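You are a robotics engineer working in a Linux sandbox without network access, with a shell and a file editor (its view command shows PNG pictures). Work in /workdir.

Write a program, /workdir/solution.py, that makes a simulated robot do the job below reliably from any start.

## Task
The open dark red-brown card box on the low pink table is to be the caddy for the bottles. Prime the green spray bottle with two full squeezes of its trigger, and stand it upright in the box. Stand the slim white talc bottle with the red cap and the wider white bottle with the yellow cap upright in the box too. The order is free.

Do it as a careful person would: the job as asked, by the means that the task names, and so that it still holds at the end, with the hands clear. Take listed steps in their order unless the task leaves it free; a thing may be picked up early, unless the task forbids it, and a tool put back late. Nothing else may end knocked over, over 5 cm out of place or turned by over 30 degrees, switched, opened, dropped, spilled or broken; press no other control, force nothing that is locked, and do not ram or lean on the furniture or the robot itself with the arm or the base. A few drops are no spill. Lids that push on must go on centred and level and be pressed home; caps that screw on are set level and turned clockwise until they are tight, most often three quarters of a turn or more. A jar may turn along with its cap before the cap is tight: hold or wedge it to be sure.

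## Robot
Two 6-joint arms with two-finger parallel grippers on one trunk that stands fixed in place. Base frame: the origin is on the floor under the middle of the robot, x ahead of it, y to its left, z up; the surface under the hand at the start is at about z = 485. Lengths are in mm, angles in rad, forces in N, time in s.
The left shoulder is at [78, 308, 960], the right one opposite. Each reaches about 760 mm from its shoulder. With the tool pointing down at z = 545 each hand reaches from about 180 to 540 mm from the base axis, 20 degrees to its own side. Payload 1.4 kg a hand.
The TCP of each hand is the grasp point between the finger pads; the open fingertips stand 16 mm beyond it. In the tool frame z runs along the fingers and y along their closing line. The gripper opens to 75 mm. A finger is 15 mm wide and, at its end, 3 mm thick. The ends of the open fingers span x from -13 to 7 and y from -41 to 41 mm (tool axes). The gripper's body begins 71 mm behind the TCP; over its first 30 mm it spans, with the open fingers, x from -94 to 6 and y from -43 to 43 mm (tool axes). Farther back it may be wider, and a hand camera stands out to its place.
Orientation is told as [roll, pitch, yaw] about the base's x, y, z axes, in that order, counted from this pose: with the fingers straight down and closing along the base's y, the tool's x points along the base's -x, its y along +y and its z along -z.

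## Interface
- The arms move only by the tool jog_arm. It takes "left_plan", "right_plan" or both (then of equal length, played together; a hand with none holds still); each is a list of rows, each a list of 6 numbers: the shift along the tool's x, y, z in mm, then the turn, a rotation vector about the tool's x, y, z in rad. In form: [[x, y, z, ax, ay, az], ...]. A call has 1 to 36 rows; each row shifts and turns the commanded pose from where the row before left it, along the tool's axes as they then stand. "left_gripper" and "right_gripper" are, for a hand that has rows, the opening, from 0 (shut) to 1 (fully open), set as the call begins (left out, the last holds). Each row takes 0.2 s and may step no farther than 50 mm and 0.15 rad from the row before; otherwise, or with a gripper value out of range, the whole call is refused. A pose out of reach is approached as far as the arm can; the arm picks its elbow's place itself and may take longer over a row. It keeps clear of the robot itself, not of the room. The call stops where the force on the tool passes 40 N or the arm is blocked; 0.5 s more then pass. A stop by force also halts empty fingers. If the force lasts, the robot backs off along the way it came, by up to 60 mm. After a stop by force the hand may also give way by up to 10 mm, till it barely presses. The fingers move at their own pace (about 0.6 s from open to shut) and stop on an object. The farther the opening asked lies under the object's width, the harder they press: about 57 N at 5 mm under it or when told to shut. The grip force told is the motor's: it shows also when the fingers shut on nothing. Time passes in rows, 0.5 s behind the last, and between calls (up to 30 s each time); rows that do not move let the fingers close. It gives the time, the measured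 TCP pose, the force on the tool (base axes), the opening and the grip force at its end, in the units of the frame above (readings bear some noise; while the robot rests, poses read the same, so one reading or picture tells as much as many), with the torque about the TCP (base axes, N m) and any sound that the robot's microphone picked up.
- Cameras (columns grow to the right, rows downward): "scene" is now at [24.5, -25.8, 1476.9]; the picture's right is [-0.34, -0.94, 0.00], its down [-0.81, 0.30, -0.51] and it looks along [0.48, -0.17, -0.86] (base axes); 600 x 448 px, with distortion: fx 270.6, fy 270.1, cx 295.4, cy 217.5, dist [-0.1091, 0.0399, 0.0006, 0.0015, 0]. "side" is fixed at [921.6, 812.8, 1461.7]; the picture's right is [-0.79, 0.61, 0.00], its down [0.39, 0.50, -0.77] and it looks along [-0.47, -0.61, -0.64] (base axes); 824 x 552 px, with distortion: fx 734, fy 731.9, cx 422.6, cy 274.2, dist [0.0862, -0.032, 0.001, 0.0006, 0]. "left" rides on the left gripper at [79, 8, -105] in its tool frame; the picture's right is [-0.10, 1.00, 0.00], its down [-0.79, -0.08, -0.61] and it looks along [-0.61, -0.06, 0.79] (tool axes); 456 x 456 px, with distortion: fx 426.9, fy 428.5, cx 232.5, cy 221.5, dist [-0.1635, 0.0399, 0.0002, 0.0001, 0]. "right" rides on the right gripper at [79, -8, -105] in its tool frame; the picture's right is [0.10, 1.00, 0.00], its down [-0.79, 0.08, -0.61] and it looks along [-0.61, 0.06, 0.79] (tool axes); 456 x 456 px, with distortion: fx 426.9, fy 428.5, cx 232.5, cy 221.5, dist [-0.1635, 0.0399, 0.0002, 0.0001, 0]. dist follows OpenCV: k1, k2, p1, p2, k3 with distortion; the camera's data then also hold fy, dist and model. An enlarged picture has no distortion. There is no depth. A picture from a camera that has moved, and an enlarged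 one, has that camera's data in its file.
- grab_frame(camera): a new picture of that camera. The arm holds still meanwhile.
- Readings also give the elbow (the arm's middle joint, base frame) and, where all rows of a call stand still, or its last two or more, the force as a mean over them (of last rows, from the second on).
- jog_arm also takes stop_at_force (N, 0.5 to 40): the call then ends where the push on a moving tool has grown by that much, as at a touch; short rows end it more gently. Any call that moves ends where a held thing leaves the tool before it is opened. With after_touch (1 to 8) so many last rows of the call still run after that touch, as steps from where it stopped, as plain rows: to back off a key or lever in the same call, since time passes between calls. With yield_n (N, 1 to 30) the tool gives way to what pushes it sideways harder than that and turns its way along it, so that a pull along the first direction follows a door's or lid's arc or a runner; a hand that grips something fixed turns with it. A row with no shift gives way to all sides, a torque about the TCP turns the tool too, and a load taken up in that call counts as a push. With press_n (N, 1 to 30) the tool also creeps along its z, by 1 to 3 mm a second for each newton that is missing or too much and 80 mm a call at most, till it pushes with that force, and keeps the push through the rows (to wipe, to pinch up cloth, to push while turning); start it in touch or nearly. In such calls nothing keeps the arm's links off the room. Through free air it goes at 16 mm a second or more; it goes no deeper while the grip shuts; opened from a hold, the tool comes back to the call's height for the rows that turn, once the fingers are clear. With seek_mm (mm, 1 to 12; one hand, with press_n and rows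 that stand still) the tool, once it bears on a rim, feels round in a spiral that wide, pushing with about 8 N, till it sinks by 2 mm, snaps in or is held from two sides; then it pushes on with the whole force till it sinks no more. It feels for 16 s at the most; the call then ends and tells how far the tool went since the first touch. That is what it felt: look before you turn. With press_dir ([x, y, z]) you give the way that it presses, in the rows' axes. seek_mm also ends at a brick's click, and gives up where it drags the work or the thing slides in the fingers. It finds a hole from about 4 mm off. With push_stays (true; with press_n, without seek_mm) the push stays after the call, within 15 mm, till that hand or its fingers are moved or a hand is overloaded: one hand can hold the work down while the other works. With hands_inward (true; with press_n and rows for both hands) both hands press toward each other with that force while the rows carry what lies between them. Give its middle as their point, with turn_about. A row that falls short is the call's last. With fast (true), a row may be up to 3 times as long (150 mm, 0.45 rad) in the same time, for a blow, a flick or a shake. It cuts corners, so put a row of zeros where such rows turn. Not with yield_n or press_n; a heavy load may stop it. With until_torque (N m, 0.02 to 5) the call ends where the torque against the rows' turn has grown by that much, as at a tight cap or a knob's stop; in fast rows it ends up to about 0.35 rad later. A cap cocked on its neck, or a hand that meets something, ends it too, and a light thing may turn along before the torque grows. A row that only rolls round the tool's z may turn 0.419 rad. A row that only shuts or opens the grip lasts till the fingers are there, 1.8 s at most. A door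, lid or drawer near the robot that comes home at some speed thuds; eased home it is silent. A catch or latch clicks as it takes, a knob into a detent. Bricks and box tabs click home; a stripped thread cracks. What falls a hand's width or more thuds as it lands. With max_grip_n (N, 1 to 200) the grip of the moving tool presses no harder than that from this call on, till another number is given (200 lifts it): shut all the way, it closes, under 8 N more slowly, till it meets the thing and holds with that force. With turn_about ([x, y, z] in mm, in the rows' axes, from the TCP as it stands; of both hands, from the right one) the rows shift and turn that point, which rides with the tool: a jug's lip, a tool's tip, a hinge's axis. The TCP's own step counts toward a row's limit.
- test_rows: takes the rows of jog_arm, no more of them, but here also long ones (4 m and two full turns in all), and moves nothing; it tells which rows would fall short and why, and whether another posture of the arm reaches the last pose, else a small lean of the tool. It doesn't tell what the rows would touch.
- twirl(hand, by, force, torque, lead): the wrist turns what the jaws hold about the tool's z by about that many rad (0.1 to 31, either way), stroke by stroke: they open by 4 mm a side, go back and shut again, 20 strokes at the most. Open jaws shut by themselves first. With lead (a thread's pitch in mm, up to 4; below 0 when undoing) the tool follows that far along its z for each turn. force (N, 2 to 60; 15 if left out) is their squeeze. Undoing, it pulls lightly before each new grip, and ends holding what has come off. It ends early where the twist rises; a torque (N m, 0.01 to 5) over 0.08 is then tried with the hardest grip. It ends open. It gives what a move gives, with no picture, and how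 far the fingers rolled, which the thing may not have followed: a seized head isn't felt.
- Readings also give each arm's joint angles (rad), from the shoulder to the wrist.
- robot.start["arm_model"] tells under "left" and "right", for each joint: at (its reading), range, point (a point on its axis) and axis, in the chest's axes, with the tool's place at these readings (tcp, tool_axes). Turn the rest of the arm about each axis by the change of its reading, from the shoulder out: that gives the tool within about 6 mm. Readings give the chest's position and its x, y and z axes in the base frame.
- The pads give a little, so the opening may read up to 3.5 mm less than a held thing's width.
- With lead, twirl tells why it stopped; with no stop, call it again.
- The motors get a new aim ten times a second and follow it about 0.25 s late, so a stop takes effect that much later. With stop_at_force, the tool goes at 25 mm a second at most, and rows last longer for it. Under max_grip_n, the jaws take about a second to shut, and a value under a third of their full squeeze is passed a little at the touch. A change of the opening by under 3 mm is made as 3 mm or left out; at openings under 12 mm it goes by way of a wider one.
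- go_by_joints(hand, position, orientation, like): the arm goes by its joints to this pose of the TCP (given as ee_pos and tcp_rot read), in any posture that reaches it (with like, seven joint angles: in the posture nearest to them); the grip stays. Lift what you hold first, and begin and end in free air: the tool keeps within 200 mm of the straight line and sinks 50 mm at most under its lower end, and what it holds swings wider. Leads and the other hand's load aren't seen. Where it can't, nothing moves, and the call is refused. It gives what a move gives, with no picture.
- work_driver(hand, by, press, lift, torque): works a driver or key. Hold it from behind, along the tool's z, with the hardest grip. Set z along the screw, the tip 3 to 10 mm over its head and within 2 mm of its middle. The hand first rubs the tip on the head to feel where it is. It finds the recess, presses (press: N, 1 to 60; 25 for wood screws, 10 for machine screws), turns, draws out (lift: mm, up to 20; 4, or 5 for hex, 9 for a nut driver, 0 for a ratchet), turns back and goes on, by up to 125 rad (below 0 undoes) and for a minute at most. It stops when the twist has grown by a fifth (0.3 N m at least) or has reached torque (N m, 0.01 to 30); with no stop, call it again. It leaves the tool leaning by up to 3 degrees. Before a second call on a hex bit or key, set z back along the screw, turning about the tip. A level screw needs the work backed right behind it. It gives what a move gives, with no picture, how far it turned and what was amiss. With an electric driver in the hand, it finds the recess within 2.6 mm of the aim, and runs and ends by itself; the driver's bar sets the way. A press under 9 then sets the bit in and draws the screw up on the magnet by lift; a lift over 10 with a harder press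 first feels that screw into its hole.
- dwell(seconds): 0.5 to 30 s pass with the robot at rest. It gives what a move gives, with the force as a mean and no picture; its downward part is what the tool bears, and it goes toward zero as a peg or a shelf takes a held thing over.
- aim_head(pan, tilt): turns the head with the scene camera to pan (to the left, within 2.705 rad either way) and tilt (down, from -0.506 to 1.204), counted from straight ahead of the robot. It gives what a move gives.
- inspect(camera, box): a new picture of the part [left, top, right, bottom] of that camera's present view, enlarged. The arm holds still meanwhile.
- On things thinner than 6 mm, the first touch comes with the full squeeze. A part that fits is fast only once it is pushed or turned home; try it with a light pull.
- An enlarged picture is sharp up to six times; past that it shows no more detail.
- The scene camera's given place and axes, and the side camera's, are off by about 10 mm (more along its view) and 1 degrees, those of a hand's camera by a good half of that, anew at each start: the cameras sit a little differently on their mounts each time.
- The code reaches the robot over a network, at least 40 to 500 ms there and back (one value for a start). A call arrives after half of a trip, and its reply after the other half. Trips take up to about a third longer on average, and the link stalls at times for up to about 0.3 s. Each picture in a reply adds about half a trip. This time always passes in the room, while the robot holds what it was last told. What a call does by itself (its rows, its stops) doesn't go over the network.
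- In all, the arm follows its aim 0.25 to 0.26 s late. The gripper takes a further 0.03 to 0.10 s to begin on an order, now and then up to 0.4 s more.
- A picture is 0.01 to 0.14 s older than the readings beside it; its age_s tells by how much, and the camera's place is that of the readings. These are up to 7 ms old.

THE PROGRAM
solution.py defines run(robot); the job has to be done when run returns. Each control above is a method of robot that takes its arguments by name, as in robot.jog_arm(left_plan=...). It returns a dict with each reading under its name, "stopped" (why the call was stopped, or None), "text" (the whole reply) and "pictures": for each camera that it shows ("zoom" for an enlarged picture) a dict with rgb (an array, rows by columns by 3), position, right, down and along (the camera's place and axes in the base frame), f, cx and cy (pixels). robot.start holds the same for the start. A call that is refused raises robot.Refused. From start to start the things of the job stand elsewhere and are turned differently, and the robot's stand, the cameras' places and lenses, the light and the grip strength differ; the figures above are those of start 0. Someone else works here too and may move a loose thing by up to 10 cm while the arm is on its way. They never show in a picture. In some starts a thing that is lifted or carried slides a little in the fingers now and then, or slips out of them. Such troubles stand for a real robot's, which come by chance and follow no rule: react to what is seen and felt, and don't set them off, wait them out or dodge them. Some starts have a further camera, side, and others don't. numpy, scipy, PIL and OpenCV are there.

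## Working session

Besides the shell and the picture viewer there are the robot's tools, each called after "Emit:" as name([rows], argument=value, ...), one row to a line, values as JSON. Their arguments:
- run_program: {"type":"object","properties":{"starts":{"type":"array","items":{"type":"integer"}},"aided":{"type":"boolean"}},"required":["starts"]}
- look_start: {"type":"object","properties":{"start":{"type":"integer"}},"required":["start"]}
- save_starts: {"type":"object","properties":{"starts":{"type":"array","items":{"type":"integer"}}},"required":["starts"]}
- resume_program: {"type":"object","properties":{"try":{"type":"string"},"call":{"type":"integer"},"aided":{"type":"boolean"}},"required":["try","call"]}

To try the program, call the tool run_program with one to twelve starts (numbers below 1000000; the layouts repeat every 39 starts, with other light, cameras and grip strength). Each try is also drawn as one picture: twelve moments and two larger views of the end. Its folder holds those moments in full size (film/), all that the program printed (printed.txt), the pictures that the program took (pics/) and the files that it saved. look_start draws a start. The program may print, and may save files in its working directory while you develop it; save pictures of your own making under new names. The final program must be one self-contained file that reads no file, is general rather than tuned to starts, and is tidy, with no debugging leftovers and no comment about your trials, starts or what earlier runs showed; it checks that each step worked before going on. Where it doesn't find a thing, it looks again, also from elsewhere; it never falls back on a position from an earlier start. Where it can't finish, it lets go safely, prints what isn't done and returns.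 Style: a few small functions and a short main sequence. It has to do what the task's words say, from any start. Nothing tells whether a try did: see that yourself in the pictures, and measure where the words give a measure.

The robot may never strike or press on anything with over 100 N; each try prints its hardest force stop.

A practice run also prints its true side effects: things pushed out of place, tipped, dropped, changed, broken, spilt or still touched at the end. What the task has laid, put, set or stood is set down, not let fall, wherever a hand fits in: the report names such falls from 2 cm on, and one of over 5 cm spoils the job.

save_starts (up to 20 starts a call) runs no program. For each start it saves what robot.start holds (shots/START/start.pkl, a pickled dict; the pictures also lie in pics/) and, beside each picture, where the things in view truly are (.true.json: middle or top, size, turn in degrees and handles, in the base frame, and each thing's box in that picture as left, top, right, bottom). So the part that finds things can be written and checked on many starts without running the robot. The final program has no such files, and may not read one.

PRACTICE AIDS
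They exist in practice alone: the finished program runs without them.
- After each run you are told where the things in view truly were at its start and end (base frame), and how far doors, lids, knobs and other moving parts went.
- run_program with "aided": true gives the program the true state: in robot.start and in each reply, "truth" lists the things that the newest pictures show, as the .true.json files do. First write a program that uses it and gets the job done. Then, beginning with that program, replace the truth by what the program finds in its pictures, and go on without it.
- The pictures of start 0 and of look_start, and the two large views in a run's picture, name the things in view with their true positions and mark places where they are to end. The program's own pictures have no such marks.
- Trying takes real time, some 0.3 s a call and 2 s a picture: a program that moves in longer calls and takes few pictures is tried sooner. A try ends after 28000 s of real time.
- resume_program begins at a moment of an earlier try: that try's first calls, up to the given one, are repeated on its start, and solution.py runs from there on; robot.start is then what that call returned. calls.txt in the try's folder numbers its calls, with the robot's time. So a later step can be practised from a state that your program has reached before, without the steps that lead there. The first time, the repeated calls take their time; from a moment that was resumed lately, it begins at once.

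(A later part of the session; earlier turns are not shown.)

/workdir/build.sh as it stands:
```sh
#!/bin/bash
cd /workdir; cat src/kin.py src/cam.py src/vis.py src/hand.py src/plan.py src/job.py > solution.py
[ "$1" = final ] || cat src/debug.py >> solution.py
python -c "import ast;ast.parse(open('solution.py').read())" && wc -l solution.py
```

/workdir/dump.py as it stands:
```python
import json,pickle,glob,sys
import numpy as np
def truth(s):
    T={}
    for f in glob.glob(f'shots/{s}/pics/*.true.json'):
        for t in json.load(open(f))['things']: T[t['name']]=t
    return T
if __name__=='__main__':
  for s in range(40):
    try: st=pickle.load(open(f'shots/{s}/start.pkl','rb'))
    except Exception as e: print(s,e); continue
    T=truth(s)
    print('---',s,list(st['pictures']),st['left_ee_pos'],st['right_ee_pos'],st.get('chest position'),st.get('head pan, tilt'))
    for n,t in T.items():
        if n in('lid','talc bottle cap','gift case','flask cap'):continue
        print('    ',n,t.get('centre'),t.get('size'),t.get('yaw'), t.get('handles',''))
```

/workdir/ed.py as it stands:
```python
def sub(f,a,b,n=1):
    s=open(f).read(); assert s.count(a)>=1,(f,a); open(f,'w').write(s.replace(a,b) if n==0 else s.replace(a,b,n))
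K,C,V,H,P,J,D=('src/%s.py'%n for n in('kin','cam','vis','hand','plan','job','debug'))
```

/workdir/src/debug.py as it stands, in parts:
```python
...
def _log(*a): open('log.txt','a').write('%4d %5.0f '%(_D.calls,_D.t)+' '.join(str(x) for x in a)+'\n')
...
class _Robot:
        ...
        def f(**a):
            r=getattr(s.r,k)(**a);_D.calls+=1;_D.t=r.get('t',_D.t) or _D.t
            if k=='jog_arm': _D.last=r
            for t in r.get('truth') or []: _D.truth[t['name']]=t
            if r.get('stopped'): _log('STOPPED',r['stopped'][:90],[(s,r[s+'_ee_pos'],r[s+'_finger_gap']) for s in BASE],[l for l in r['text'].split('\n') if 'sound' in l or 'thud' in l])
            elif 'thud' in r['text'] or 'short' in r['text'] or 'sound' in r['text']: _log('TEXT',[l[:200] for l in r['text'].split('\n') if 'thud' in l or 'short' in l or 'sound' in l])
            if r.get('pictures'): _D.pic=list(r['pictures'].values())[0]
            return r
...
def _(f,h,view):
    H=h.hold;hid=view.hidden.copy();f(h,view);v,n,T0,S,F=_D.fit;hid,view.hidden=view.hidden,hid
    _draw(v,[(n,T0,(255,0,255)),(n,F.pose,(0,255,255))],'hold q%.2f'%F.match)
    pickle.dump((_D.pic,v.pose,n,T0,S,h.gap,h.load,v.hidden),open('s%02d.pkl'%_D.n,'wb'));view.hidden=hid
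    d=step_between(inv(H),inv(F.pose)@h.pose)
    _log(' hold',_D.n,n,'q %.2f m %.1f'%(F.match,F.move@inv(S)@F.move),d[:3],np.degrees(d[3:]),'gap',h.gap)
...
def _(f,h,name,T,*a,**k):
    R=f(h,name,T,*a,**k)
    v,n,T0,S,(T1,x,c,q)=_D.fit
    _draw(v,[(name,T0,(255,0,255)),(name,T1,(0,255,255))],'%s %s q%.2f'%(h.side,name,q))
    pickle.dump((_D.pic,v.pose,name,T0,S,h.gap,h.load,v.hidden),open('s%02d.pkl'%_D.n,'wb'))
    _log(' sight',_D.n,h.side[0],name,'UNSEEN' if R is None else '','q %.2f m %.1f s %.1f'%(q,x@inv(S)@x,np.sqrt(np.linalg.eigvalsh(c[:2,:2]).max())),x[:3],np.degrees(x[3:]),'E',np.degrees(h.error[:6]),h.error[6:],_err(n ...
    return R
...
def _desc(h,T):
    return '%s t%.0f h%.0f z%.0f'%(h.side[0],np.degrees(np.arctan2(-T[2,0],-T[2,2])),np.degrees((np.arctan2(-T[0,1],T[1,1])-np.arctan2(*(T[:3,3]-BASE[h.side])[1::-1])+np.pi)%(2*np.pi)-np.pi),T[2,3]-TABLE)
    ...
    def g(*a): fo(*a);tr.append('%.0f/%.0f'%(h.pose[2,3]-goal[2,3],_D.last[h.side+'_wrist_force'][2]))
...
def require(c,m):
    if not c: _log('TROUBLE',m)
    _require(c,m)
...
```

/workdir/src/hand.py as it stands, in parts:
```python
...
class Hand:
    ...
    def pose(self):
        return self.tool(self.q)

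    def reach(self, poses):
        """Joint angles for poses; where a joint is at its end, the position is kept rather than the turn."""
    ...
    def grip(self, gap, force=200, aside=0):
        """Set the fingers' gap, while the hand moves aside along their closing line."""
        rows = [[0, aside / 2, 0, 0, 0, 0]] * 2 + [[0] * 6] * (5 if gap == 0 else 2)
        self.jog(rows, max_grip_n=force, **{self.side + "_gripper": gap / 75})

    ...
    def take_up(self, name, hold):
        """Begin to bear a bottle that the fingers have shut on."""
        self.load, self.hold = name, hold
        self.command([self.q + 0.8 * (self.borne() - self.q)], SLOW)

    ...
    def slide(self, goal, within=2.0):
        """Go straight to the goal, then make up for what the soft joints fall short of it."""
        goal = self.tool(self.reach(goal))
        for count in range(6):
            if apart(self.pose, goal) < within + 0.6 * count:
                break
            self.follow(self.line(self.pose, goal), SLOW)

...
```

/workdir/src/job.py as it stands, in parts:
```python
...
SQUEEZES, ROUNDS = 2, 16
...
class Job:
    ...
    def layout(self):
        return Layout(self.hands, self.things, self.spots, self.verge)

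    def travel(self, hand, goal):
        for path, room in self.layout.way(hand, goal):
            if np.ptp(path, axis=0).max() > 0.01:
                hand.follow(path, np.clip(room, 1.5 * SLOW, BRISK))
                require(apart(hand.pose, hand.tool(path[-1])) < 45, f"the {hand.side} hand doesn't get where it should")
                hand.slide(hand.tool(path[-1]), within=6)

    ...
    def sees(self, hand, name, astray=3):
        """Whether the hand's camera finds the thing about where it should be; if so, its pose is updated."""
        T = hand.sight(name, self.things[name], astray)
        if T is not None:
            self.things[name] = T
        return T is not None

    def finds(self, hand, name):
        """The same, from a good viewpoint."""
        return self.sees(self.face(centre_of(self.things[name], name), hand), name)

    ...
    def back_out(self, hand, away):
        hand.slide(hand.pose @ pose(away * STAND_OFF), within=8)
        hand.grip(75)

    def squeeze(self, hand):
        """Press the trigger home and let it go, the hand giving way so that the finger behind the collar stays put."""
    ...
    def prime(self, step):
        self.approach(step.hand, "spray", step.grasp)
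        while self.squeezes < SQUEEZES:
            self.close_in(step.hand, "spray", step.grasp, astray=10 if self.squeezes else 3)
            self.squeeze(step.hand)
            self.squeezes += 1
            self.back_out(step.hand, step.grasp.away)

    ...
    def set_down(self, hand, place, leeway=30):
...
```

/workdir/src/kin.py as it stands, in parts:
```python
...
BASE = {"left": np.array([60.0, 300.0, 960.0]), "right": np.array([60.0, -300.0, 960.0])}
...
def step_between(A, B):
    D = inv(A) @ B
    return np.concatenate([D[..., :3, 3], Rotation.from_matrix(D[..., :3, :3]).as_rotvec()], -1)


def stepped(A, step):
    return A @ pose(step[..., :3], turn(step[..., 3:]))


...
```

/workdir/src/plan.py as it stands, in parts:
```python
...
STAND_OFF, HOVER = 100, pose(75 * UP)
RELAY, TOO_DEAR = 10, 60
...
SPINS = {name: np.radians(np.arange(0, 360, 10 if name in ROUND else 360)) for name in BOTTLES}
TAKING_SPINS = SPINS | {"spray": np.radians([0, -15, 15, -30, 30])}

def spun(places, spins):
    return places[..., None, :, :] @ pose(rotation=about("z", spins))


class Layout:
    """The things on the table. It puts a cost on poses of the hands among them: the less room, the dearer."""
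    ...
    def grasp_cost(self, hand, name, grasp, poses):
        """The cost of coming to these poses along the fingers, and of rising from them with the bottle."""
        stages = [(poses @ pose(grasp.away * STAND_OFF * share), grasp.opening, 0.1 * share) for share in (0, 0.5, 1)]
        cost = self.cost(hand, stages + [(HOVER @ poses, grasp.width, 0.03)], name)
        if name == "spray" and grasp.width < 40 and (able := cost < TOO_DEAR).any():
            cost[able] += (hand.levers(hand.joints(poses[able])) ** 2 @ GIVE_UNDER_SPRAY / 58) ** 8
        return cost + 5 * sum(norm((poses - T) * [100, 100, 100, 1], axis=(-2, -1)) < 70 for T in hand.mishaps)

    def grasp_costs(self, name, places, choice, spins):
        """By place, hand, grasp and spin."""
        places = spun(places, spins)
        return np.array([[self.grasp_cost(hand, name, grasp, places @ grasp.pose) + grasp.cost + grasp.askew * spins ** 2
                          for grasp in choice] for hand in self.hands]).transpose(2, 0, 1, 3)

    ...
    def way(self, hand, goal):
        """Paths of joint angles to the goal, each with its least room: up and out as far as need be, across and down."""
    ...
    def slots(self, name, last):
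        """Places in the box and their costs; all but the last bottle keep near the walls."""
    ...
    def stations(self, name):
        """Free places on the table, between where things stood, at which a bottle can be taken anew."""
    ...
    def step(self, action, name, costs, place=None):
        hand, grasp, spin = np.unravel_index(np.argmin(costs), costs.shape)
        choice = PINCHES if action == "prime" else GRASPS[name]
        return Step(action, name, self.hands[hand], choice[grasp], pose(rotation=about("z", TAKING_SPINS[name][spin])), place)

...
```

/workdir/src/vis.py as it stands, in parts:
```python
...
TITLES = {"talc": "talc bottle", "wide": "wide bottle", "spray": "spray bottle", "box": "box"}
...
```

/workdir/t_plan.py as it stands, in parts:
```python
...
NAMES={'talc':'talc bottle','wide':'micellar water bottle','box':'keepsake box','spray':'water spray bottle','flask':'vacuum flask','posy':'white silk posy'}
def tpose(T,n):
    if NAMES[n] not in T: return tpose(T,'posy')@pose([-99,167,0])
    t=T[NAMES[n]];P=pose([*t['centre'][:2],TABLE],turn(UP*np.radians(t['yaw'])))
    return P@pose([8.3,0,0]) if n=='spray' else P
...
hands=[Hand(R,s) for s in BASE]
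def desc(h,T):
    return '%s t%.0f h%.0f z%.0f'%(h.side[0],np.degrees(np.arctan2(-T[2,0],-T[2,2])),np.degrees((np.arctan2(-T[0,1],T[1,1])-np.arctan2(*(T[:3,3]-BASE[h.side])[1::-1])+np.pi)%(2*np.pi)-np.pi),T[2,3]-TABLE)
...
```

```bash
cd /workdir; cat src/job.py src/debug.py t_plan.py t_load.py
```

```text
# ---------------------------------------------------------------- the job

SQUEEZES, ROUNDS = 2, 16
UNDER_THE_TRUNK = [(220, -200), (190, -300), (240, 40)]
ELSEWHERE = [(380, -320), (300, 250), (500, -100), (550, 250)]
VERGES = 125, 200


class Job:
    """What is known of the table and what has been done so far, with the steps that do the rest."""

    def __init__(self, robot):
        self.robot, self.hands = robot, [Hand(robot, side) for side in BASE]
        self.things, self.spots, self.verge, self.head_error = {}, [], VERGES[0], None
        self.squeezes, self.stowed, self.upset = 0, set(), set()
        self.unsearched, self.last_pick = {"flask"}, None

    @property
    def layout(self):
        return Layout(self.hands, self.things, self.spots, self.verge)

    def travel(self, hand, goal):
        for path, room in self.layout.way(hand, goal):
            if np.ptp(path, axis=0).max() > 0.01:
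                hand.follow(path, np.clip(room, 1.5 * SLOW, BRISK))
                require(apart(hand.pose, hand.tool(path[-1])) < 45, f"the {hand.side} hand doesn't get where it should")
                hand.slide(hand.tool(path[-1]), within=6)

    def park(self, but=None):
        for hand in self.hands:
            if hand is not but and apart(hand.pose, hand.rest) > 50:
                self.travel(hand, hand.rest)

    def face(self, point, hand=None, lowest=0):
        """Bring a hand, the nearer one unless told, to a good viewpoint on the point; give that hand."""
        hand = hand or self.hands[int(point[1] < 100)]
        self.park(but=hand)
        self.travel(hand, self.layout.viewpoint(hand, np.asarray(point, float), lowest))
        return hand

    def sees(self, hand, name, astray=3):
        """Whether the hand's camera finds the thing about where it should be; if so, its pose is updated."""
        T = hand.sight(name, self.things[name], astray)
        if T is not None:
            self.things[name] = T
        return T is not None

    def finds(self, hand, name):
        """The same, from a good viewpoint."""
        return self.sees(self.face(centre_of(self.things[name], name), hand), name)

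    def overview(self):
        """The head camera's view of the table, its place corrected by how large the box looks."""
        self.park()
        self.robot.aim_head(pan=0, tilt=1.15)
        camera = self.robot.start["pictures"]["scene"]
        middle, half = np.array([camera["cx"], camera["cy"]]), camera["f"] * np.array([0.66, 0.49])
        box = np.r_[np.maximum(middle - half, 0), np.minimum(middle + half, camera["rgb"].shape[1::-1])]
        view = View(self.robot.inspect(camera="scene", box=box.astype(int).tolist())["pictures"]["zoom"])
        view.hide(PLATE)
        if self.head_error is None and (found := detect(view, "box", next(stances("box")))):
            self.head_error = (TABLE - found.pose[2, 3]) / view.pose[2, 2]
        view.pose = view.pose @ pose([0, 0, self.head_error or 0])
        return view

    def note(self, name, T):
        self.things[name] = T
        if all(norm(T[:2, 3] - other) > 20 for other in self.spots):
            self.spots.append(T[:2, 3])

    def pin_down(self, name, view):
        """Settle where and how a thing stands from this view and a second, near one; forget it if it isn't there."""
        spotted = list(spot(view, name))
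        guesses = spotted + [self.things[name]] if name in self.things else spotted
        if not guesses:
            return
        self.things[name] = guesses[0]
        hand = self.face(np.mean([centre_of(T, name) for T in guesses], 0))
        views = view, hand.view()
        self.things[name] = max(guesses + list(spot(views[1], name)), key=lambda T: likelihood(views, name, T))
        if self.sees(hand, name, astray=20):
            self.note(name, self.things[name])
            self.upset.discard(name)
        else:
            del self.things[name]

    def survey(self):
        """Map the table with the head camera, and with the hands' cameras where that doesn't do."""
        view, needed = self.overview(), {"box", *BOTTLES}
        seen = {name: next(spot(view, name), None) for name in SHAPES} | {"posy": detect_posy(view)}
        standing = {name: T for name, T in seen.items() if T is not None and upright(T)}
        for name, T in standing.items():
            self.note(name, T)
        for hand in self.hands:
            if hand.doubt is ERROR_SPREAD and "box" in standing:
                require(self.finds(hand, "box"), "the box isn't where it was")
        for name in sorted(needed - set(standing) | self.upset):
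            if name in self.upset or name not in self.things or not self.finds(None, name):
                self.pin_down(name, view)
        for points, sought in ((UNDER_THE_TRUNK, needed | self.unsearched), (ELSEWHERE, needed)):
            for x, y in points:
                if missing := sought - set(self.things):
                    view = self.face([x, y, TABLE + 100], lowest=TABLE + 350).view()
                    for name in sorted(missing):
                        self.pin_down(name, view)
        self.unsearched = set()

    def left_over(self):
        """The bottles that haven't been set down in the box, or don't stand there any more."""
        return [name for name in BOTTLES if name not in self.stowed or not {name, "box"} <= set(self.things) or not upright(self.things[name])
                or np.any(np.abs((inv(self.things["box"]) @ self.things[name])[:2, 3]) > BOX_INSIDE)]

    def next_step(self):
        """The first step of a plan for the bottles that are left; if need be, one in the box is moved for them."""
        known = [name for name in BOTTLES if {name, "box"} <= set(self.things)]
        names = [name for name in known if name in self.left_over()]
        for more in [[]] + [[name] for name in known if names and name not in names]:
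            for self.verge in VERGES:
                if step := self.layout.plan(names + more, self.squeezes < SQUEEZES)[1]:
                    return step
        return None

    def approach(self, hand, name, grasp):
        """Come to within sight and a straight way of the grasp."""
        require(self.finds(hand, name), f"the {TITLES[name]} isn't where it was")
        poses = (self.things[name] @ grasp.pose)[None]
        require(self.layout.grasp_cost(hand, name, grasp, poses)[0] < 2 * TOO_DEAR, f"the {TITLES[name]} is out of reach that way")
        self.travel(hand, poses[0] @ pose(grasp.away * STAND_OFF))

    def close_in(self, hand, name, grasp, astray=3):
        """Bring the open fingers round the thing, looking at it on the way."""
        for back in (45, 0):
            require(self.sees(hand, name, astray), f"the {TITLES[name]} isn't where it was")
            if back:
                hand.grip(grasp.opening)
            goal = self.things[name] @ grasp.pose @ pose(grasp.away * back)
            hand.slide(goal, within=1.5)
            miss = step_between(goal, hand.pose)
            require(norm(miss[:3]) < 6 and norm(miss[3:]) < 0.1 + back / 500, f"the hand doesn't get to the {TITLES[name]}")

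    def back_out(self, hand, away):
        hand.slide(hand.pose @ pose(away * STAND_OFF), within=8)
        hand.grip(75)

    def squeeze(self, hand):
        """Press the trigger home and let it go, the hand giving way so that the finger behind the collar stays put."""
        tailward = np.sign(dot(hand.pose[:3, 1], self.things["spray"][:3, 0]))
        hand.grip(65)
        hand.grip(0, force=30, aside=6 * tailward)
        pressed = hand.gap
        hand.grip(75, aside=-6 * tailward)
        require(40 < pressed < 55, f"the trigger wasn't pressed home: the fingers stopped {pressed:.0f} mm apart")

    def prime(self, step):
        self.approach(step.hand, "spray", step.grasp)
        while self.squeezes < SQUEEZES:
            self.close_in(step.hand, "spray", step.grasp, astray=10 if self.squeezes else 3)
            self.squeeze(step.hand)
            self.squeezes += 1
            self.back_out(step.hand, step.grasp.away)

    def pick(self, hand, name, grasp):
        self.approach(hand, name, grasp)
        self.close_in(hand, name, grasp)
        miss = step_between(self.things[name] @ grasp.pose, hand.pose) * [1, 0, 1, 0, 1, 0]
        hand.grip(0)
        require(abs(hand.gap - grasp.width) < 6, f"the fingers didn't get the {TITLES[name]}")
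        hand.load, hand.hold, self.last_pick = name, inv(stepped(grasp.pose, miss)), grasp
        self.stowed.discard(name)
        del self.things[name]
        hand.slide(HOVER @ hand.pose, within=8)

    def hover(self, hand, places):
        """Carry the bottle to above the one of these places that suits the arm best, and give that place."""
        places = (places[:, None] @ SPINS[hand.load]).reshape(-1, 4, 4)
        costs = self.layout.grasp_cost(hand, hand.load, self.last_pick, places @ inv(hand.hold))
        require(costs.min(initial=np.inf) < 2 * TOO_DEAR, f"there is no room to put the {TITLES[hand.load]} down")
        costs += norm(places[:, :2, 3] - hand.pose[:2, 3], axis=1) / 50
        self.travel(hand, HOVER @ places[np.argmin(costs)] @ inv(hand.hold))
        return places[np.argmin(costs)]

    def set_down(self, hand, place, leeway=30):
        name, goal = hand.load, place @ inv(hand.hold)
        hand.slide(HOVER @ goal, within=3)
        require(-20 < hand.lower(goal) < leeway, f"the {TITLES[name]} didn't come down where it should")
        hand.grip(self.last_pick.opening)
        hand.load, self.things[name] = None, place
        self.back_out(hand, self.last_pick.away)
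        require(self.sees(hand, name, astray=8), f"the {TITLES[name]} doesn't stand where it was put")

    def shift(self, step):
        self.pick(step.hand, step.name, step.grasp)
        place = self.hover(step.hand, step.place[None])
        step.hand.check_hold(step.hand.view())
        self.set_down(step.hand, place)

    def stow(self, step):
        hand = step.hand
        self.pick(hand, step.name, step.grasp)
        slot = inv(self.things["box"]) @ self.hover(hand, self.things["box"] @ step.place[None])
        if not self.sees(hand, "box"):
            require(self.finds(hand, "box"), "the box isn't where it was")
            slot = inv(self.things["box"]) @ self.hover(hand, self.things["box"] @ step.place[None])
        self.set_down(hand, self.things["box"] @ slot)
        self.stowed.add(step.name)

    def do(self, step):
        """Carry a step out. After a failure the bottle is looked at closely, and that grasp is less liked."""
        tried = self.things[step.name] @ step.grasp.pose
        try:
            getattr(self, step.action)(step)
        except (Trouble, self.robot.Refused):
            step.hand.mishaps.append(tried)
            step.hand.doubt = ERROR_SPREAD
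            self.upset.add(step.name)
            raise

    def let_go(self):
        """Stand a held bottle on the table, and draw the hands away from the things."""
        for hand in self.hands:
            if hand.load:
                hand.grip(0)
            if hand.load and hand.gap > 12:
                hand.slide(pose(40 * UP) @ hand.pose, within=8)
                hand.check_hold(hand.view())
                self.set_down(hand, self.hover(hand, self.layout.stations(hand.load)[0]), leeway=80)
            hand.load = None
            if hand.gap < 73 or hand.pose[2, 3] < TABLE + 260:
                hand.grip(min(hand.gap + 25, 75))
                self.back_out(hand, -UP)

    def report(self):
        if self.squeezes < SQUEEZES:
            print(f"Not done: the spray bottle has had {self.squeezes} of its {SQUEEZES} squeezes.")
        for name in self.left_over():
            print(f"Not done: the {TITLES[name]} hasn't been stood in the box.")


def attempt(robot, action):
    """Whether the action ran through; what went wrong is printed."""
    try:
        action()
    except (Trouble, robot.Refused) as trouble:
        print("Trouble:", trouble)
        return False
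    return True


def run(robot):
    job = Job(robot)
    for _ in range(ROUNDS):
        if attempt(robot, job.let_go) and attempt(robot, job.survey):
            step = job.next_step()
            if step is None:
                break
            attempt(robot, lambda: job.do(step))
    if attempt(robot, job.let_go):
        attempt(robot, job.park)
    job.report()


# ======== development only
import pickle,time
np.set_printoptions(suppress=True,linewidth=200,precision=1)
_N={'talc':'talc bottle','wide':'micellar water bottle','box':'keepsake box','spray':'water spray bottle','flask':'vacuum flask','posy':'white silk posy'}
class _D: n=0;truth={};t=0;pics=[];calls=0;last=None;trig=None
def _log(*a): open('log.txt','a').write('%4d %5.0f '%(_D.calls,_D.t)+' '.join(str(x) for x in a)+'\n')
def _draw(v,items,tag):
    im=(255*(v.rgb/255.)**.75).astype(np.uint8)
    for n,T,c in items:
        if n in SHAPES:
            for p in v.project(rim(v,n,T)[0]): cv2.circle(im,tuple(p.round().astype(int).tolist()),1 if c[0]==0 else 0,c,-1)
        else: cv2.polylines(im,[(v.project(outline(v,apply(T,rings((165,80)))))*16).round().astype(np.int32)],True,c,1,cv2.LINE_AA,4)
    _D.n+=1;cv2.putText(im,'%d %s'%(_D.n,tag),(4,16),0,.5,(255,255,0),1)
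    cv2.imwrite('v%02d.jpg'%_D.n,im[...,::-1])
class _Robot:
    def __init__(s,r): s.r=r;s.start=r.start;s.Refused=r.Refused
    def __getattr__(s,k):
        def f(**a):
            r=getattr(s.r,k)(**a);_D.calls+=1;_D.t=r.get('t',_D.t) or _D.t
            if k=='jog_arm': _D.last=r
            for t in r.get('truth') or []: _D.truth[t['name']]=t
            if r.get('stopped'): _log('STOPPED',r['stopped'][:90],[(s,r[s+'_ee_pos'],r[s+'_finger_gap']) for s in BASE],[l for l in r['text'].split('\n') if 'sound' in l or 'thud' in l])
            elif 'thud' in r['text'] or 'short' in r['text'] or 'sound' in r['text']: _log('TEXT',[l[:200] for l in r['text'].split('\n') if 'thud' in l or 'short' in l or 'sound' in l])
            if r.get('pictures'): _D.pic=list(r['pictures'].values())[0]
            return r
        return f
def _wrap(cls,name):
    def deco(g):
        f=getattr(cls,name);setattr(cls,name,lambda *a,**k:g(f,*a,**k))
    return deco
_track=track
def track(view,name,T,spread):
    out=_track(view,name,T,spread);_D.fit=(view,name,T,spread,out);return out
def _err(n,T):
    t=_D.truth.get(_N[n])
    if not t: return '' if upright(T) else 'LEAN %.0f'%np.degrees(np.arccos(T[2,2]))
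    c=apply(T,np.array([[-8.3*(n=='spray'),0,{'spray':112,'talc':55,'wide':68}.get(n,0)]]))[0,:2]
    return 'err %s'%(c-t['centre'][:2])+(' yaw %.0f'%((np.degrees(np.arctan2(T[1,0],T[0,0]))-t['yaw']+90)%180-90) if n in('box','spray') else '')+('' if upright(T) else ' LEAN %.0f'%np.degrees(np.arccos(T[2,2])))
@_wrap(Hand,'check_hold')
def _(f,h,view):
    H=h.hold;hid=view.hidden.copy();f(h,view);v,n,T0,S,F=_D.fit;hid,view.hidden=view.hidden,hid
    _draw(v,[(n,T0,(255,0,255)),(n,F.pose,(0,255,255))],'hold q%.2f'%F.match)
    pickle.dump((_D.pic,v.pose,n,T0,S,h.gap,h.load,v.hidden),open('s%02d.pkl'%_D.n,'wb'));view.hidden=hid
    d=step_between(inv(H),inv(F.pose)@h.pose)
    _log(' hold',_D.n,n,'q %.2f m %.1f'%(F.match,F.move@inv(S)@F.move),d[:3],np.degrees(d[3:]),'gap',h.gap)
@_wrap(Hand,'sight')
def _(f,h,name,T,*a,**k):
    R=f(h,name,T,*a,**k)
    v,n,T0,S,(T1,x,c,q)=_D.fit
    _draw(v,[(name,T0,(255,0,255)),(name,T1,(0,255,255))],'%s %s q%.2f'%(h.side,name,q))
    pickle.dump((_D.pic,v.pose,name,T0,S,h.gap,h.load,v.hidden),open('s%02d.pkl'%_D.n,'wb'))
    _log(' sight',_D.n,h.side[0],name,'UNSEEN' if R is None else '','q %.2f m %.1f s %.1f'%(q,x@inv(S)@x,np.sqrt(np.linalg.eigvalsh(c[:2,:2]).max())),x[:3],np.degrees(x[3:]),'E',np.degrees(h.error[:6]),h.error[6:],_err(name,T if R is None else R))
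    return R
@_wrap(Job,'overview')
def _(f,j):
    v=f(j);_D.over=(v,_D.pic,dict(_D.truth));return v
@_wrap(Job,'pin_down')
def _(f,j,name,view):
    pic=_D.over[1] if view is _D.over[0] else _D.pic;n=_D.n
    f(j,name,view)
    if _D.n>n:
        _draw(view,[(name,T,(0,255,255)) for T in spot(view,name)],'first '+name);pickle.dump((pic,view.pose,dict(_D.truth),view.hidden),open('n%02d.pkl'%_D.n,'wb'))
    _log('pin',_D.n,name,name in j.things and (j.things[name][:2,3].round(),_err(name,j.things[name])))
@_wrap(Job,'survey')
def _(f,j):
    f(j);view,pic,truth=_D.over
    _draw(view,[(n,T,(0,255,255)) for n,T in j.things.items()],'map')
    pickle.dump((pic,view.pose,truth,view.hidden),open('n%02d.pkl'%_D.n,'wb'))
    _log('map',_D.n,*['|%s %s %s'%(n,T[:2,3].round(),_err(n,T)) for n,T in j.things.items()])
def _desc(h,T):
    return '%s t%.0f h%.0f z%.0f'%(h.side[0],np.degrees(np.arctan2(-T[2,0],-T[2,2])),np.degrees((np.arctan2(-T[0,1],T[1,1])-np.arctan2(*(T[:3,3]-BASE[h.side])[1::-1])+np.pi)%(2*np.pi)-np.pi),T[2,3]-TABLE)
@_wrap(Job,'next_step')
def _(f,j):
    t=time.process_time();st=f(j)
    _log('STEP %.0fs'%(time.process_time()-t),st and '%s %s %s'%(st.action,st.name,_desc(st.hand,j.things[st.name]@st.grasp.pose)));return st
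@_wrap(Job,'close_in')
def _(f,j,h,name,g,**k):
    f(j,h,name,g,**k)
    _log(' at',step_between(j.things[name]@g.pose,h.pose)[:3]);_draw(_raw(h),[(name,j.things[name],(0,255,255))],'at')
def _raw(h):
    v=View(h.robot.grab_frame(camera=h.side)['pictures'][h.side]);v.pose=h.pose@h.mount@h.camera;return v
@_wrap(Hand,'grip')
def _(f,h,gap,*a,**k):
    f(h,gap,*a,**k)
    if gap==0:
        _draw(_raw(h),[],'shut %.1f'%h.gap)
        _log(' grip',h.gap,_D.last[h.side+'_gripper_force'],'trig',_D.truth.get('water spray bottle trigger',{}).get('now'))
@_wrap(Hand,'lower')
def _(f,h,goal,*a,**k):
    tr=[];fo=h.follow
    def g(*a): fo(*a);tr.append('%.0f/%.0f'%(h.pose[2,3]-goal[2,3],_D.last[h.side+'_wrist_force'][2]))
    h.follow=g
    try: r=f(h,goal,*a,**k);tr.append('-> %.0f'%r)
    finally: del h.follow;_log(' lower',_desc(h,goal),*tr,'xy',(h.pose-goal)[:2,3],'gap',h.gap)
    _draw(_raw(h),[],'down');return r
@_wrap(Hand,'follow')
def _(f,h,path,pace):
    f(h,path,pace)
    open('lead.txt','a').write('%d %s %.0f q %s lead %s miss %s\n'%(_D.calls,h.side[0],pace,h.q.round(2).tolist(),(1000*(inverse(h.side,h.aim)-h.q)).round().astype(int).tolist(),step_between(h.tool(path[-1]),h.pose)[:3]))
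_way=Layout.way
def _w(L,h,goal):
    t=time.process_time();w=list(_way(L,h,goal));_log('  way',h.side[0],h.load,_desc(h,goal),goal[:2,3].round(),'room',[round(r) for _,r in w],'lean %.0f'%np.degrees(max(h.lean(h.tool(p)).max() for p,_ in w)),'%.1fs'%(time.process_time()-t));return w
Layout.way=_w
_require=require
def require(c,m):
    if not c: _log('TROUBLE',m)
    _require(c,m)
_run=run
def run(robot):
    _run(_Robot(robot));_log('END')
import sys,time
exec(''.join(open(f'src/{n}.py').read() for n in('kin','cam','vis','hand','plan','job')))
import pickle
from dump import truth
np.set_printoptions(suppress=True,linewidth=200,precision=1)
NAMES={'talc':'talc bottle','wide':'micellar water bottle','box':'keepsake box','spray':'water spray bottle','flask':'vacuum flask','posy':'white silk posy'}
def tpose(T,n):
    if NAMES[n] not in T: return tpose(T,'posy')@pose([-99,167,0])
    t=T[NAMES[n]];P=pose([*t['centre'][:2],TABLE],turn(UP*np.radians(t['yaw'])))
    return P@pose([8.3,0,0]) if n=='spray' else P
class R: start=pickle.load(open('shots/0/start.pkl','rb'))
hands=[Hand(R,s) for s in BASE]
def desc(h,T):
    return '%s t%.0f h%.0f z%.0f'%(h.side[0],np.degrees(np.arctan2(-T[2,0],-T[2,2])),np.degrees((np.arctan2(-T[0,1],T[1,1])-np.arctan2(*(T[:3,3]-BASE[h.side])[1::-1])+np.pi)%(2*np.pi)-np.pi),T[2,3]-TABLE)
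def simulate(things,o,rng=None,stowed=(),squeezes=0,spots=None):
    j=Job(R);j.things=things;j.spots=spots or [t[:2,3].copy() for t in things.values()];j.stowed=set(stowed);j.squeezes=squeezes;t0=time.time()
    jit=lambda:np.eye(4) if rng is None else pose([*rng.normal(0,3,2),0],about('z',rng.normal(0,.04)))
    if rng is not None:
        for h in j.hands: h.error=rng.normal(0,1,9)*[.008,.008,.008,.035,.03,.035,12,12,3]
    for it in range(10):
        if not j.left_over(): break
        st=j.next_step()
        if st is None: o+=' FAIL';break
        g=st.grasp;c=j.layout.grasp_cost(st.hand,st.name,g,(things[st.name]@g.pose)[None])[0]
        o+=' |%s %s %s%s%s c%.0f'%(st.action,st.name[0],desc(st.hand,things[st.name]@g.pose)[:-4],{4:' neck',7:' NECK'}.get(int(g.cost-(0 if g.width!=28 else (abs(np.degrees(np.arctan2(-g.pose[2,0],-g.pose[2,2]))-18)/60)**2)+.01),'') if st.name=='spray' and g.width==28 else '',' V' if j.verge>130 else '',c)
        if st.action=='prime': j.squeezes=2
        else:
            T=st.place if st.action=='shift' else things['box']@st.place
            o+='/%.0f'%j.layout.grasp_cost(st.hand,st.name,g,T@SPINS[st.name]@g.pose).min()
            things[st.name]=T@jit();j.note(st.name,things[st.name])
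            if st.action=='stow': j.stowed.add(st.name)
    print(o,'%.0fs'%(time.time()-t0),flush=True)
if __name__=='__main__':
  for s in eval(sys.argv[1]):
    T=truth(s%39);simulate({n:tpose(T,n) for n in NAMES},'%2d'%s,np.random.default_rng(s))
exec(open('t_plan.py').read().split("if __name__")[0])
import re
def load(run,s,upto=None):
    ls=open('runs/%03d_start%d/log.txt'%(run,s)).read().split('\n')[:upto]
    T=truth(s);things={n:tpose(T,n) for n in NAMES};spots=[]
    for l in ls:
        if ' map ' in l:
            for n,x,y in re.findall(r'\|(\w+) \[ *(-?[\d.]+) +(-?[\d.]+)\]',l): things[n][:2,3]=float(x),float(y);spots.append([float(x),float(y)])
        if m:=re.search(r'sight \d+ (\w).*E \[(.*?)\] \[(.*?)\]',l):
            hands[m[1]=='r'].error=np.r_[np.radians([float(x) for x in m[2].split()]),[float(x) for x in m[3].split()]]
    return things,spots
if __name__=='__main__':
  things,spots=load(14,37)
  for n in('talc','wide'): things[n][2,3]+=4
  for verge in (125,200):
    L=Layout(hands,things,spots,verge);Tt=things['spray'][None];ch=GRASPS['spray']
    take=L.grasp_costs('spray',Tt,ch)[0][...,0]
    for hi,gi in np.argwhere(take<60): print('take',desc(hands[hi],Tt[0]@ch[gi].pose),round(take[hi,gi]),end=';')
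    pin=L.grasp_costs('spray',Tt,PINCHES)[0][...,0];print('pinch',pin.min())
    slots,c=L.slots('spray',True);print(len(slots),c);put=L.grasp_costs('spray',slots,ch).min(-1)+c[:,None,None];print('put',put.min((0,2),initial=1e9))
    print([(inv(things['box'])@things[n])[:2,3] for n in('talc','wide')])
    st,c=L.stations('spray');print(len(st),'pinch there',L.grasp_costs('spray',st,PINCHES).min())
```

```bash
cd /workdir; cat > e.py <<'EOF'
from ed import *
s=open(J).read()
a=s.index("    def approach(self");b=s.index("    def back_out(")
s=s[:a]+'''    def target(self, step):
        """The hand's pose for the step's grasp, on the bottle as it was last seen."""
        return self.things[step.name] @ step.spin @ step.grasp.pose

    def approach(self, step):
        """Come to within sight and a straight way of the grasp."""
        hand, name, grasp = step.hand, step.name, step.grasp
        require(self.finds(hand, name), f"the {TITLES[name]} isn't where it was")
        cost = self.layout.grasp_cost(hand, name, grasp, self.target(step)[None])[0]
        require(cost < 2 * TOO_DEAR, f"the {TITLES[name]} is out of reach that way")
        self.travel(hand, self.target(step) @ pose(grasp.away * STAND_OFF))

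    def close_in(self, step, astray=3):
        """Bring the open fingers round the bottle, looking at it on the way."""
        hand, name, grasp = step.hand, step.name, step.grasp
        for back in (45, 0):
            require(self.sees(hand, name, astray), f"the {TITLES[name]} isn't where it was")
            if back:
                hand.grip(grasp.opening)
            goal = self.target(step) @ pose(grasp.away * back)
            hand.slide(goal, within=1.5)
            miss = step_between(goal, hand.pose)
            require(norm(miss[:3]) < 6 and norm(miss[3:]) < 0.1 + back / 500, f"the hand doesn't get to the {TITLES[name]}")

'''+s[b:]
a=s.index("    def prime(self");b=s.index("    def set_down(")
s=s[:a]+'''    def prime(self, step):
        self.approach(step)
        while self.squeezes < SQUEEZES:
            self.close_in(step, astray=10 if self.squeezes else 3)
            self.squeeze(step.hand)
            self.squeezes += 1
            self.back_out(step.hand, step.grasp.away)

    def pick(self, step):
        hand, name, grasp = step.hand, step.name, step.grasp
        self.approach(step)
        self.close_in(step)
        miss = step_between(self.target(step), hand.pose) * [1, 0, 1, 0, 1, 0]
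        hand.grip(0)
        require(abs(hand.gap - grasp.width) < 6, f"the fingers didn't get the {TITLES[name]}")
        self.last_pick, lifted = grasp, HOVER @ hand.pose
        self.stowed.discard(name)
        del self.things[name]
        hand.take_up(name, inv(stepped(grasp.pose, miss)))
        hand.slide(lifted, within=8)

    def hover(self, hand, places, fees=0):
        """Carry the bottle to above the one of these places that suits the arm best, and give that place."""
        places = spun(places, SPINS[hand.load])
        costs = self.layout.grasp_cost(hand, hand.load, self.last_pick, places @ inv(hand.hold))
        require(costs.min(initial=np.inf) < 2 * TOO_DEAR, f"there is no room to put the {TITLES[hand.load]} down")
        costs += np.reshape(fees, (-1, 1)) + norm(places[..., :2, 3] - hand.pose[:2, 3], axis=-1) / 50
        place = places.reshape(-1, 4, 4)[np.argmin(costs)]
        self.travel(hand, HOVER @ place @ inv(hand.hold))
        return place

    def hover_over_box(self, hand, slot):
        """The same for a slot of the box, or for another one if that has turned out much harder to reach."""
        box, (others, fees) = self.things["box"], self.layout.slots(hand.load, last=False)
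        return inv(box) @ self.hover(hand, np.vstack([box @ slot[None], others]), np.r_[0, fees + TOO_DEAR / 2])

'''+s[b:]
open(J,'w').write(s)
sub(J,"self.pick(step.hand, step.name, step.grasp)","self.pick(step)")
sub(J,"self.pick(hand, step.name, step.grasp)","self.pick(step)")
sub(J,'inv(self.things["box"]) @ self.hover(hand, self.things["box"] @ step.place[None])','self.hover_over_box(hand, step.place)',0)
sub(J,"tried = self.things[step.name] @ step.grasp.pose","tried = self.target(step)")
sub(J,"self.hover(hand, self.layout.stations(hand.load)[0])","self.hover(hand, *self.layout.stations(hand.load))")
sub(D,"_desc(st.hand,j.things[st.name]@st.grasp.pose)))","_desc(st.hand,j.target(st))+(' askew %.0f'%np.degrees(np.arctan2(st.spin[1,0],st.spin[0,0])) if st.name=='spray' else '')))")
sub(D,"""def _(f,j,h,name,g,**k):
    f(j,h,name,g,**k)
    _log(' at',step_between(j.things[name]@g.pose,h.pose)[:3])""","""def _(f,j,st,**k):
    f(j,st,**k);h,name=st.hand,st.name
    _log(' at',step_between(j.target(st),h.pose)[:3])""")
s=open('t_plan.py').read()
a=s.index("        g=st.grasp;");b=s.index("        if st.action=='prime'")
s=s[:a]+'''        g=st.grasp;c=j.layout.grasp_cost(st.hand,st.name,g,j.target(st)[None])[0]
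        sk=np.degrees(np.arctan2(st.spin[1,0],st.spin[0,0]))
        o+=' |%s %s %s%s%s%s c%.0f'%(st.action,st.name[0],desc(st.hand,j.target(st))[:-4],' NECK' if st.name=='spray' and g.width==28 else '',' a%.0f'%sk if st.name=='spray' and abs(sk)>1 else '',' V' if j.verge>130 else '',c)
'''+s[b:]
s=s.replace("T@SPINS[st.name]@g.pose","spun(T,SPINS[st.name])@g.pose")
open('t_plan.py','w').write(s)
EOF
python e.py && ./build.sh; export OMP_NUM_THREADS=1; (timeout 570 python t_plan.py "range(0,39,2)" > p0.txt 2>&1 &); timeout 570 python t_plan.py "range(1,39,2)" > p1.txt 2>&1; sleep 5; sort -n p0.txt p1.txt
```

```text
1288 solution.py
 0 |stow w r t-0 h-34 c0/1 |stow t r t15 h72 c1/1 |prime s r t78 h38  c1 |stow s r t15 h-67  a-15 c1/0 7s
 1 |stow w l t50 h-56 c1/1 |stow t r t40 h51 c1/1 |shift s r t15 h-3  a30 c0/1 |prime s r t78 h-64  c7 |stow s r t50 h13  a-15 c1/1 27s
 2 |stow w r t30 h27 c0/1 |stow t l t50 h-38 c1/2 |shift s l t-15 h-42  c0/1 |shift s l t-0 h35  c0/0 |prime s r t78 h40  c1 |stow s r t15 h-37  a15 c1/1 12s
 3 |stow w r t15 h-38 c0/1 |stow t r t15 h-92 c1/1 |shift s l t15 h43  c0/0 |prime s r t78 h45  c1 |stow s r t40 h-46  c2/0 9s
 4 |stow w l t-0 h-46 c0/1 |stow t l t50 h-44 c1/2 |prime s l t-75 h-124  c6 |stow s l t-30 h-37  c0/1 6s
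 5 |stow w r t30 h-27 c1/1 |stow t r t30 h-42 c0/2 |shift s l t-0 h67  a15 c1/1 |prime s r t78 h-45  c1 |stow s r t50 h45  c2/1 14s
 6 |stow w r t15 h56 c1/1 |shift s r t15 h18  c0/0 |stow t r t15 h-96 c2/3 |prime s r t-75 h111  c1 |stow s r t30 h36  a15 c3/0 22s
 7 |stow w r t30 h-20 c0/2 |stow t r t15 h5 c0/1 |prime s l t78 h50  c0 |stow s l t67 h48  NECK c0/3 87s
 8 |stow w r t50 h-29 c0/2 |shift t l t60 h-21 c4/0 |stow t r t50 h-26 c0/1 |prime s l t78 h54  c1 |shift s l t30 h-6  a30 c3/0 |stow s r t60 h-32  c1/2 53s
 9 |stow w r t30 h86 c1/1 |stow t l t40 h-87 c1/1 |shift s l t-0 h104  c1/0 |prime s r t-63 h-106  c2 |stow s r t15 h-1  a15 c0/0 80s
10 |stow w l t40 h-1 c0/1 |stow t l t40 h-1 c1/1 |prime s l t78 h30  c0 |stow s l t67 h28  NECK c0/2 82s
11 |stow w l t50 h-38 c0/1 |stow t l t40 h-27 c0/1 |shift s l t-15 h-63  c0/0 |prime s r t78 h36  c4 |shift s l t-15 h32  c0/0 |stow s r t50 h38  c0/1 31s
12 |stow w r t30 h-21 c0/2 |stow t r t50 h-26 c0/2 |shift s l t40 h74  a-30 c1/2 |prime s l t78 h-49  c1 |stow s r t15 h-30  c0/1 21s
13 |stow w r t30 h1 c1/1 |stow t l t50 h-80 c1/3 |shift s l t15 h45  c0/0 |prime s r t78 h49  c1 |stow s r t50 h-43  c1/1 9s
14 |stow w r t40 h-5 c0/1 |stow t r t-15 h-27 c1/1 |shift s r t15 h-5  c1/0 |prime s l t78 h-11  c2 |stow s r t15 h10  c0/1 16s
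15 |stow w l t30 h-5 c0/1 |stow t r t30 h-49 c1/1 |shift s l t-0 h68  c1/0 |prime s r t78 h39  c1 |shift s l t-0 h33  c0/0 |stow s r t40 h40  c0/1 28s
16 |stow w r t30 h71 c1/1 |stow t l t60 h-33 c3/1 |shift s r t-0 h-59  c1/1 |prime s l t78 h-34  c1 |stow s r t-0 h-22  c1/1 15s
17 |stow w r t50 h-85 c1/3 |stow t r t40 h-19 c0/1 |prime s r t78 h-13  c0 |stow s r t67 h-11  NECK c3/1 81s
18 |stow w l t40 h-56 c2/1 |stow t r t30 h22 c0/1 |shift s r t-30 h-121  c2/1 |prime s l t78 h66  c4 |stow s l t50 h-25  c0/1 21s
19 |stow w r t30 h-7 c1/1 |stow t r t40 h-77 c1/5 |shift s r t15 h71  c1/0 |prime s r t-63 h116  c2 |stow s r t40 h26  c1/1 20s
20 |stow w l t15 h-40 c0/1 |stow t l t65 h-27 c3/1 |shift s l t-15 h-2  a-15 c2/0 |prime s r t78 h1  c1 |stow s l t30 h-22  c0/0 20s
21 |stow w r t15 h-26 c0/1 |stow t l t50 h-30 c0/3 |shift s l t-0 h-33  c1/0 |prime s l t78 h60  c2 |stow s r t30 h65  a-15 c0/0 9s
22 |stow t r t50 h-66 c1/2 |stow w l t70 h53  c1/2 |shift s l t30 h45  c0/1 |prime s r t78 h-62  c9 |shift s l t30 h-80  c1/0 |stow s r t70 h-39  c1/3 36s
23 |stow w r t-0 h10 c0/1 |stow t r t15 h95 c1/1 |prime s l t-63 h-110  c4 |stow s r t50 h58  a-30 c1/1 6s
24 |stow w r t30 h-52 c0/1 |stow t r t30 h25 c0/1 |shift s l t15 h3  a15 c0/0 |prime s r t78 h49  c9 |stow s r t40 h-43  c1/0 11s
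25 |stow w l t40 h-17 c0/1 |stow t l t60 h-52 c1/2 |shift s l t15 h45  c0/0 |prime s l t78 h-57  c1 |stow s r t40 h-42  c1/1 10s
26 |stow w l t50 h-28 c0/1 |stow t l t55 h-38 c0/3 |shift s l t30 h75  c0/0 |prime s l t78 h-58  c1 |stow s l t60 h32  c1/4 16s
27 |stow w r t50 h34 c0/1 |stow t l t40 h-44 c0/2 |shift s l t-0 h111  a-15 c2/0 |prime s r t78 h11  c1 |stow s l t40 h3  a15 c0/1 11s
28 |stow w l t40 h-25 c0/1 |stow t l t50 h-46 c0/2 |prime s l t78 h61  c1 |stow s l t50 h1  a30 c1/1 6s
29 |stow t l t40 h-37 c0/1 |stow w r t30 h-44 c0/2 |shift s l t67 h31  NECK c1/0 |prime s l t-63 h109  c1 |stow s l t-15 h35  a15 c1/1 90s
30 |stow w r t30 h-25 c0/1 |stow t r t15 h29 c0/2 |shift s r t40 h-46  a30 c1/0 |prime s l t78 h31  c1 |stow s r t30 h40  a-15 c0/0 10s
32 |stow w r t50 h8 c0/1 |stow t r t30 h100 c3/1 |prime s l t78 h23  c0 |shift s l t67 h22  NECK c1/1 |stow s r t30 h33  c1/1 77s
34 |stow w r t30 h-10 c0/2 |stow t r t30 h-90 c1/2 |prime s r t78 h-35  c1 |stow s r t60 h24  a-30 c2/2 6s
36 |stow w l t30 h-15 c0/1 |stow t l t50 h-71 c1/2 |shift s r t-15 h44  c1/1 |prime s l t78 h-57  c1 |shift s r t-15 h-64  c1/0 |stow s l t40 h-60  c0/1 25s
38 |stow w r t30 h-61 c1/1 |stow t r t30 h-51 c1/1 |prime s r t78 h41  c1 |stow s r t50 h-34  a15 c1/0 6s
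```

```bash
cd /workdir; export OMP_NUM_THREADS=1; (timeout 570 python t_plan.py "[31,33]" > p0.txt 2>&1 &) ; timeout 570 python t_plan.py "[35,37]" > p1.txt; cat > t_ask.py <<'EOF'
exec(open('t_plan.py').read().split("if __name__")[0])
for s in (7,10,17,29,32,31,28,37):
    T=truth(s);things={n:tpose(T,n) for n in NAMES};spots=[t[:2,3].copy() for t in things.values()]
    S=things['spray'];print(s,S[:2,3].round(),'yaw %.0f'%np.degrees(np.arctan2(S[1,0],S[0,0])),[ '%s r%.0f az%.0f'%(k[0],norm(S[:2,3]-b[:2]),np.degrees(np.arctan2(*(S[:2,3]-b[:2])[::-1]))) for k,b in BASE.items()],{n:things[n][:2,3].round() for n in('box','posy','flask')})
    L=Layout(hands,things,spots,125);ch=[g for g in GRASPS['spray'] if g.width<25]
    sp=np.radians(np.arange(-90,91,15));c=L.grasp_costs('spray',S[None],[g._replace(askew=0) for g in ch],sp)[0]
    for hi in (0,1): print('  ',hands[hi].side[0],c[hi].min(0).clip(0,999).round())
EOF
python t_ask.py; cat p0.txt p1.txt
```

```text
7 [639. 144.] yaw 123 ['l r600 az-15', 'r r730 az37'] {'box': array([ 566., -157.]), 'posy': array([ 411., -271.]), 'flask': array([ 223., -223.])}
   l [  1. 999. 999. 999. 999. 999. 999. 753. 999.   1.   0.   0.   1.]
   r [999. 999. 999. 999. 999. 999. 999. 999. 999. 999. 999. 999. 999.]
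10 [619. 169.] yaw 105 ['l r574 az-13', 'r r730 az40'] {'box': array([600., -23.]), 'posy': array([ 475., -196.]), 'flask': array([ 287., -149.])}
   l [  0.   0.   1. 999. 999. 999. 999. 999. 999. 999.   1.   0.   0.]
   r [999. 999. 999. 999. 999. 999. 999. 999. 999. 999. 999. 999. 999.]
17 [637.  49.] yaw -70 ['l r629 az-23', 'r r674 az31'] {'box': array([ 680., -151.]), 'posy': array([ 419., -279.]), 'flask': array([ 231., -231.])}
   l [  1. 243. 999. 999. 999. 999. 999. 999. 999.   1.   1.   1.   1.]
   r [  2.   2.   4.   3. 999. 999. 999. 999. 999. 999.   6.   3.   2.]
29 [625. 133.] yaw -94 ['l r590 az-16', 'r r712 az37'] {'box': array([532.,  10.]), 'posy': array([ 411., -189.]), 'flask': array([ 223., -141.])}
   l [  0.   0.   0.   1. 999. 999. 999. 524. 999. 999. 999.   1.   0.]
   r [999. 999.  13.  11.  29. 999. 999. 999. 999. 999. 999. 999. 999.]
32 [662.  64.] yaw 90 ['l r646 az-21', 'r r704 az31'] {'box': array([ 657., -183.]), 'posy': array([ 414., -258.]), 'flask': array([ 226., -210.])}
   l [  1.   2.   3. 999. 999. 999. 999. 999. 999. 999.  24.   1.   1.]
   r [999.   9.   7.   8. 999. 999. 999. 999. 999. 999. 999. 999. 999.]
31 [625. 110.] yaw 86 ['l r596 az-19', 'r r698 az36'] {'box': array([ 626., -185.]), 'posy': array([ 392., -251.]), 'flask': array([ 204., -204.])}
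   l [  0.   0.   1.   1. 999. 999. 999. 999. 999. 999. 287.   1.   0.]
   r [999. 999.   6.   5.   6. 999. 999. 999. 999. 999. 999. 999. 999.]
28 [589. 213.] yaw -38 ['l r536 az-9', 'r r736 az44'] {'box': array([644.,  18.]), 'posy': array([ 418., -253.]), 'flask': array([ 230., -206.])}
   l [  0.   1. 999. 999.  66. 999. 999.   2.   0.   0.   0.   0.   0.]
   r [999. 999. 999. 999. 999. 999. 999. 999. 999. 999. 999. 999. 999.]
37 [527. 160.] yaw -14 ['l r488 az-17', 'r r656 az45'] {'box': array([ 658., -104.]), 'posy': array([ 431., -170.]), 'flask': array([ 243., -122.])}
   l [1. 1. 7. 2. 2. 1. 0. 0. 0. 0. 0. 0. 1.]
   r [999.  14. 999. 999. 999. 999. 999.   4.   1.   1.   1. 999. 999.]
35 |stow w r t30 h-45 c0/1 |stow t r t30 h-86 c1/1 |shift s r t40 h-24  c1/1 |prime s r t78 h-58  c3 |stow s r t30 h34  c0/0 8s
37 |shift t l t30 h7 c0/0 |stow t r t60 h-35 c1/11 |shift s l t15 h3  c0/2 |stow w r t50 h-15  c1/2 |prime s l t78 h50  c0 |shift s l t15 h-25  a15 c0/0 |stow s r t60 h-11  c1/2 62s
```

```bash
cd /workdir; python - <<'EOF'
from ed import *
sub(P,"np.radians([0, -15, 15, -30, 30])","np.radians([0, -15, 15, -30, 30, -45, 45])")
EOF
./build.sh
```

```text
1288 solution.py
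```

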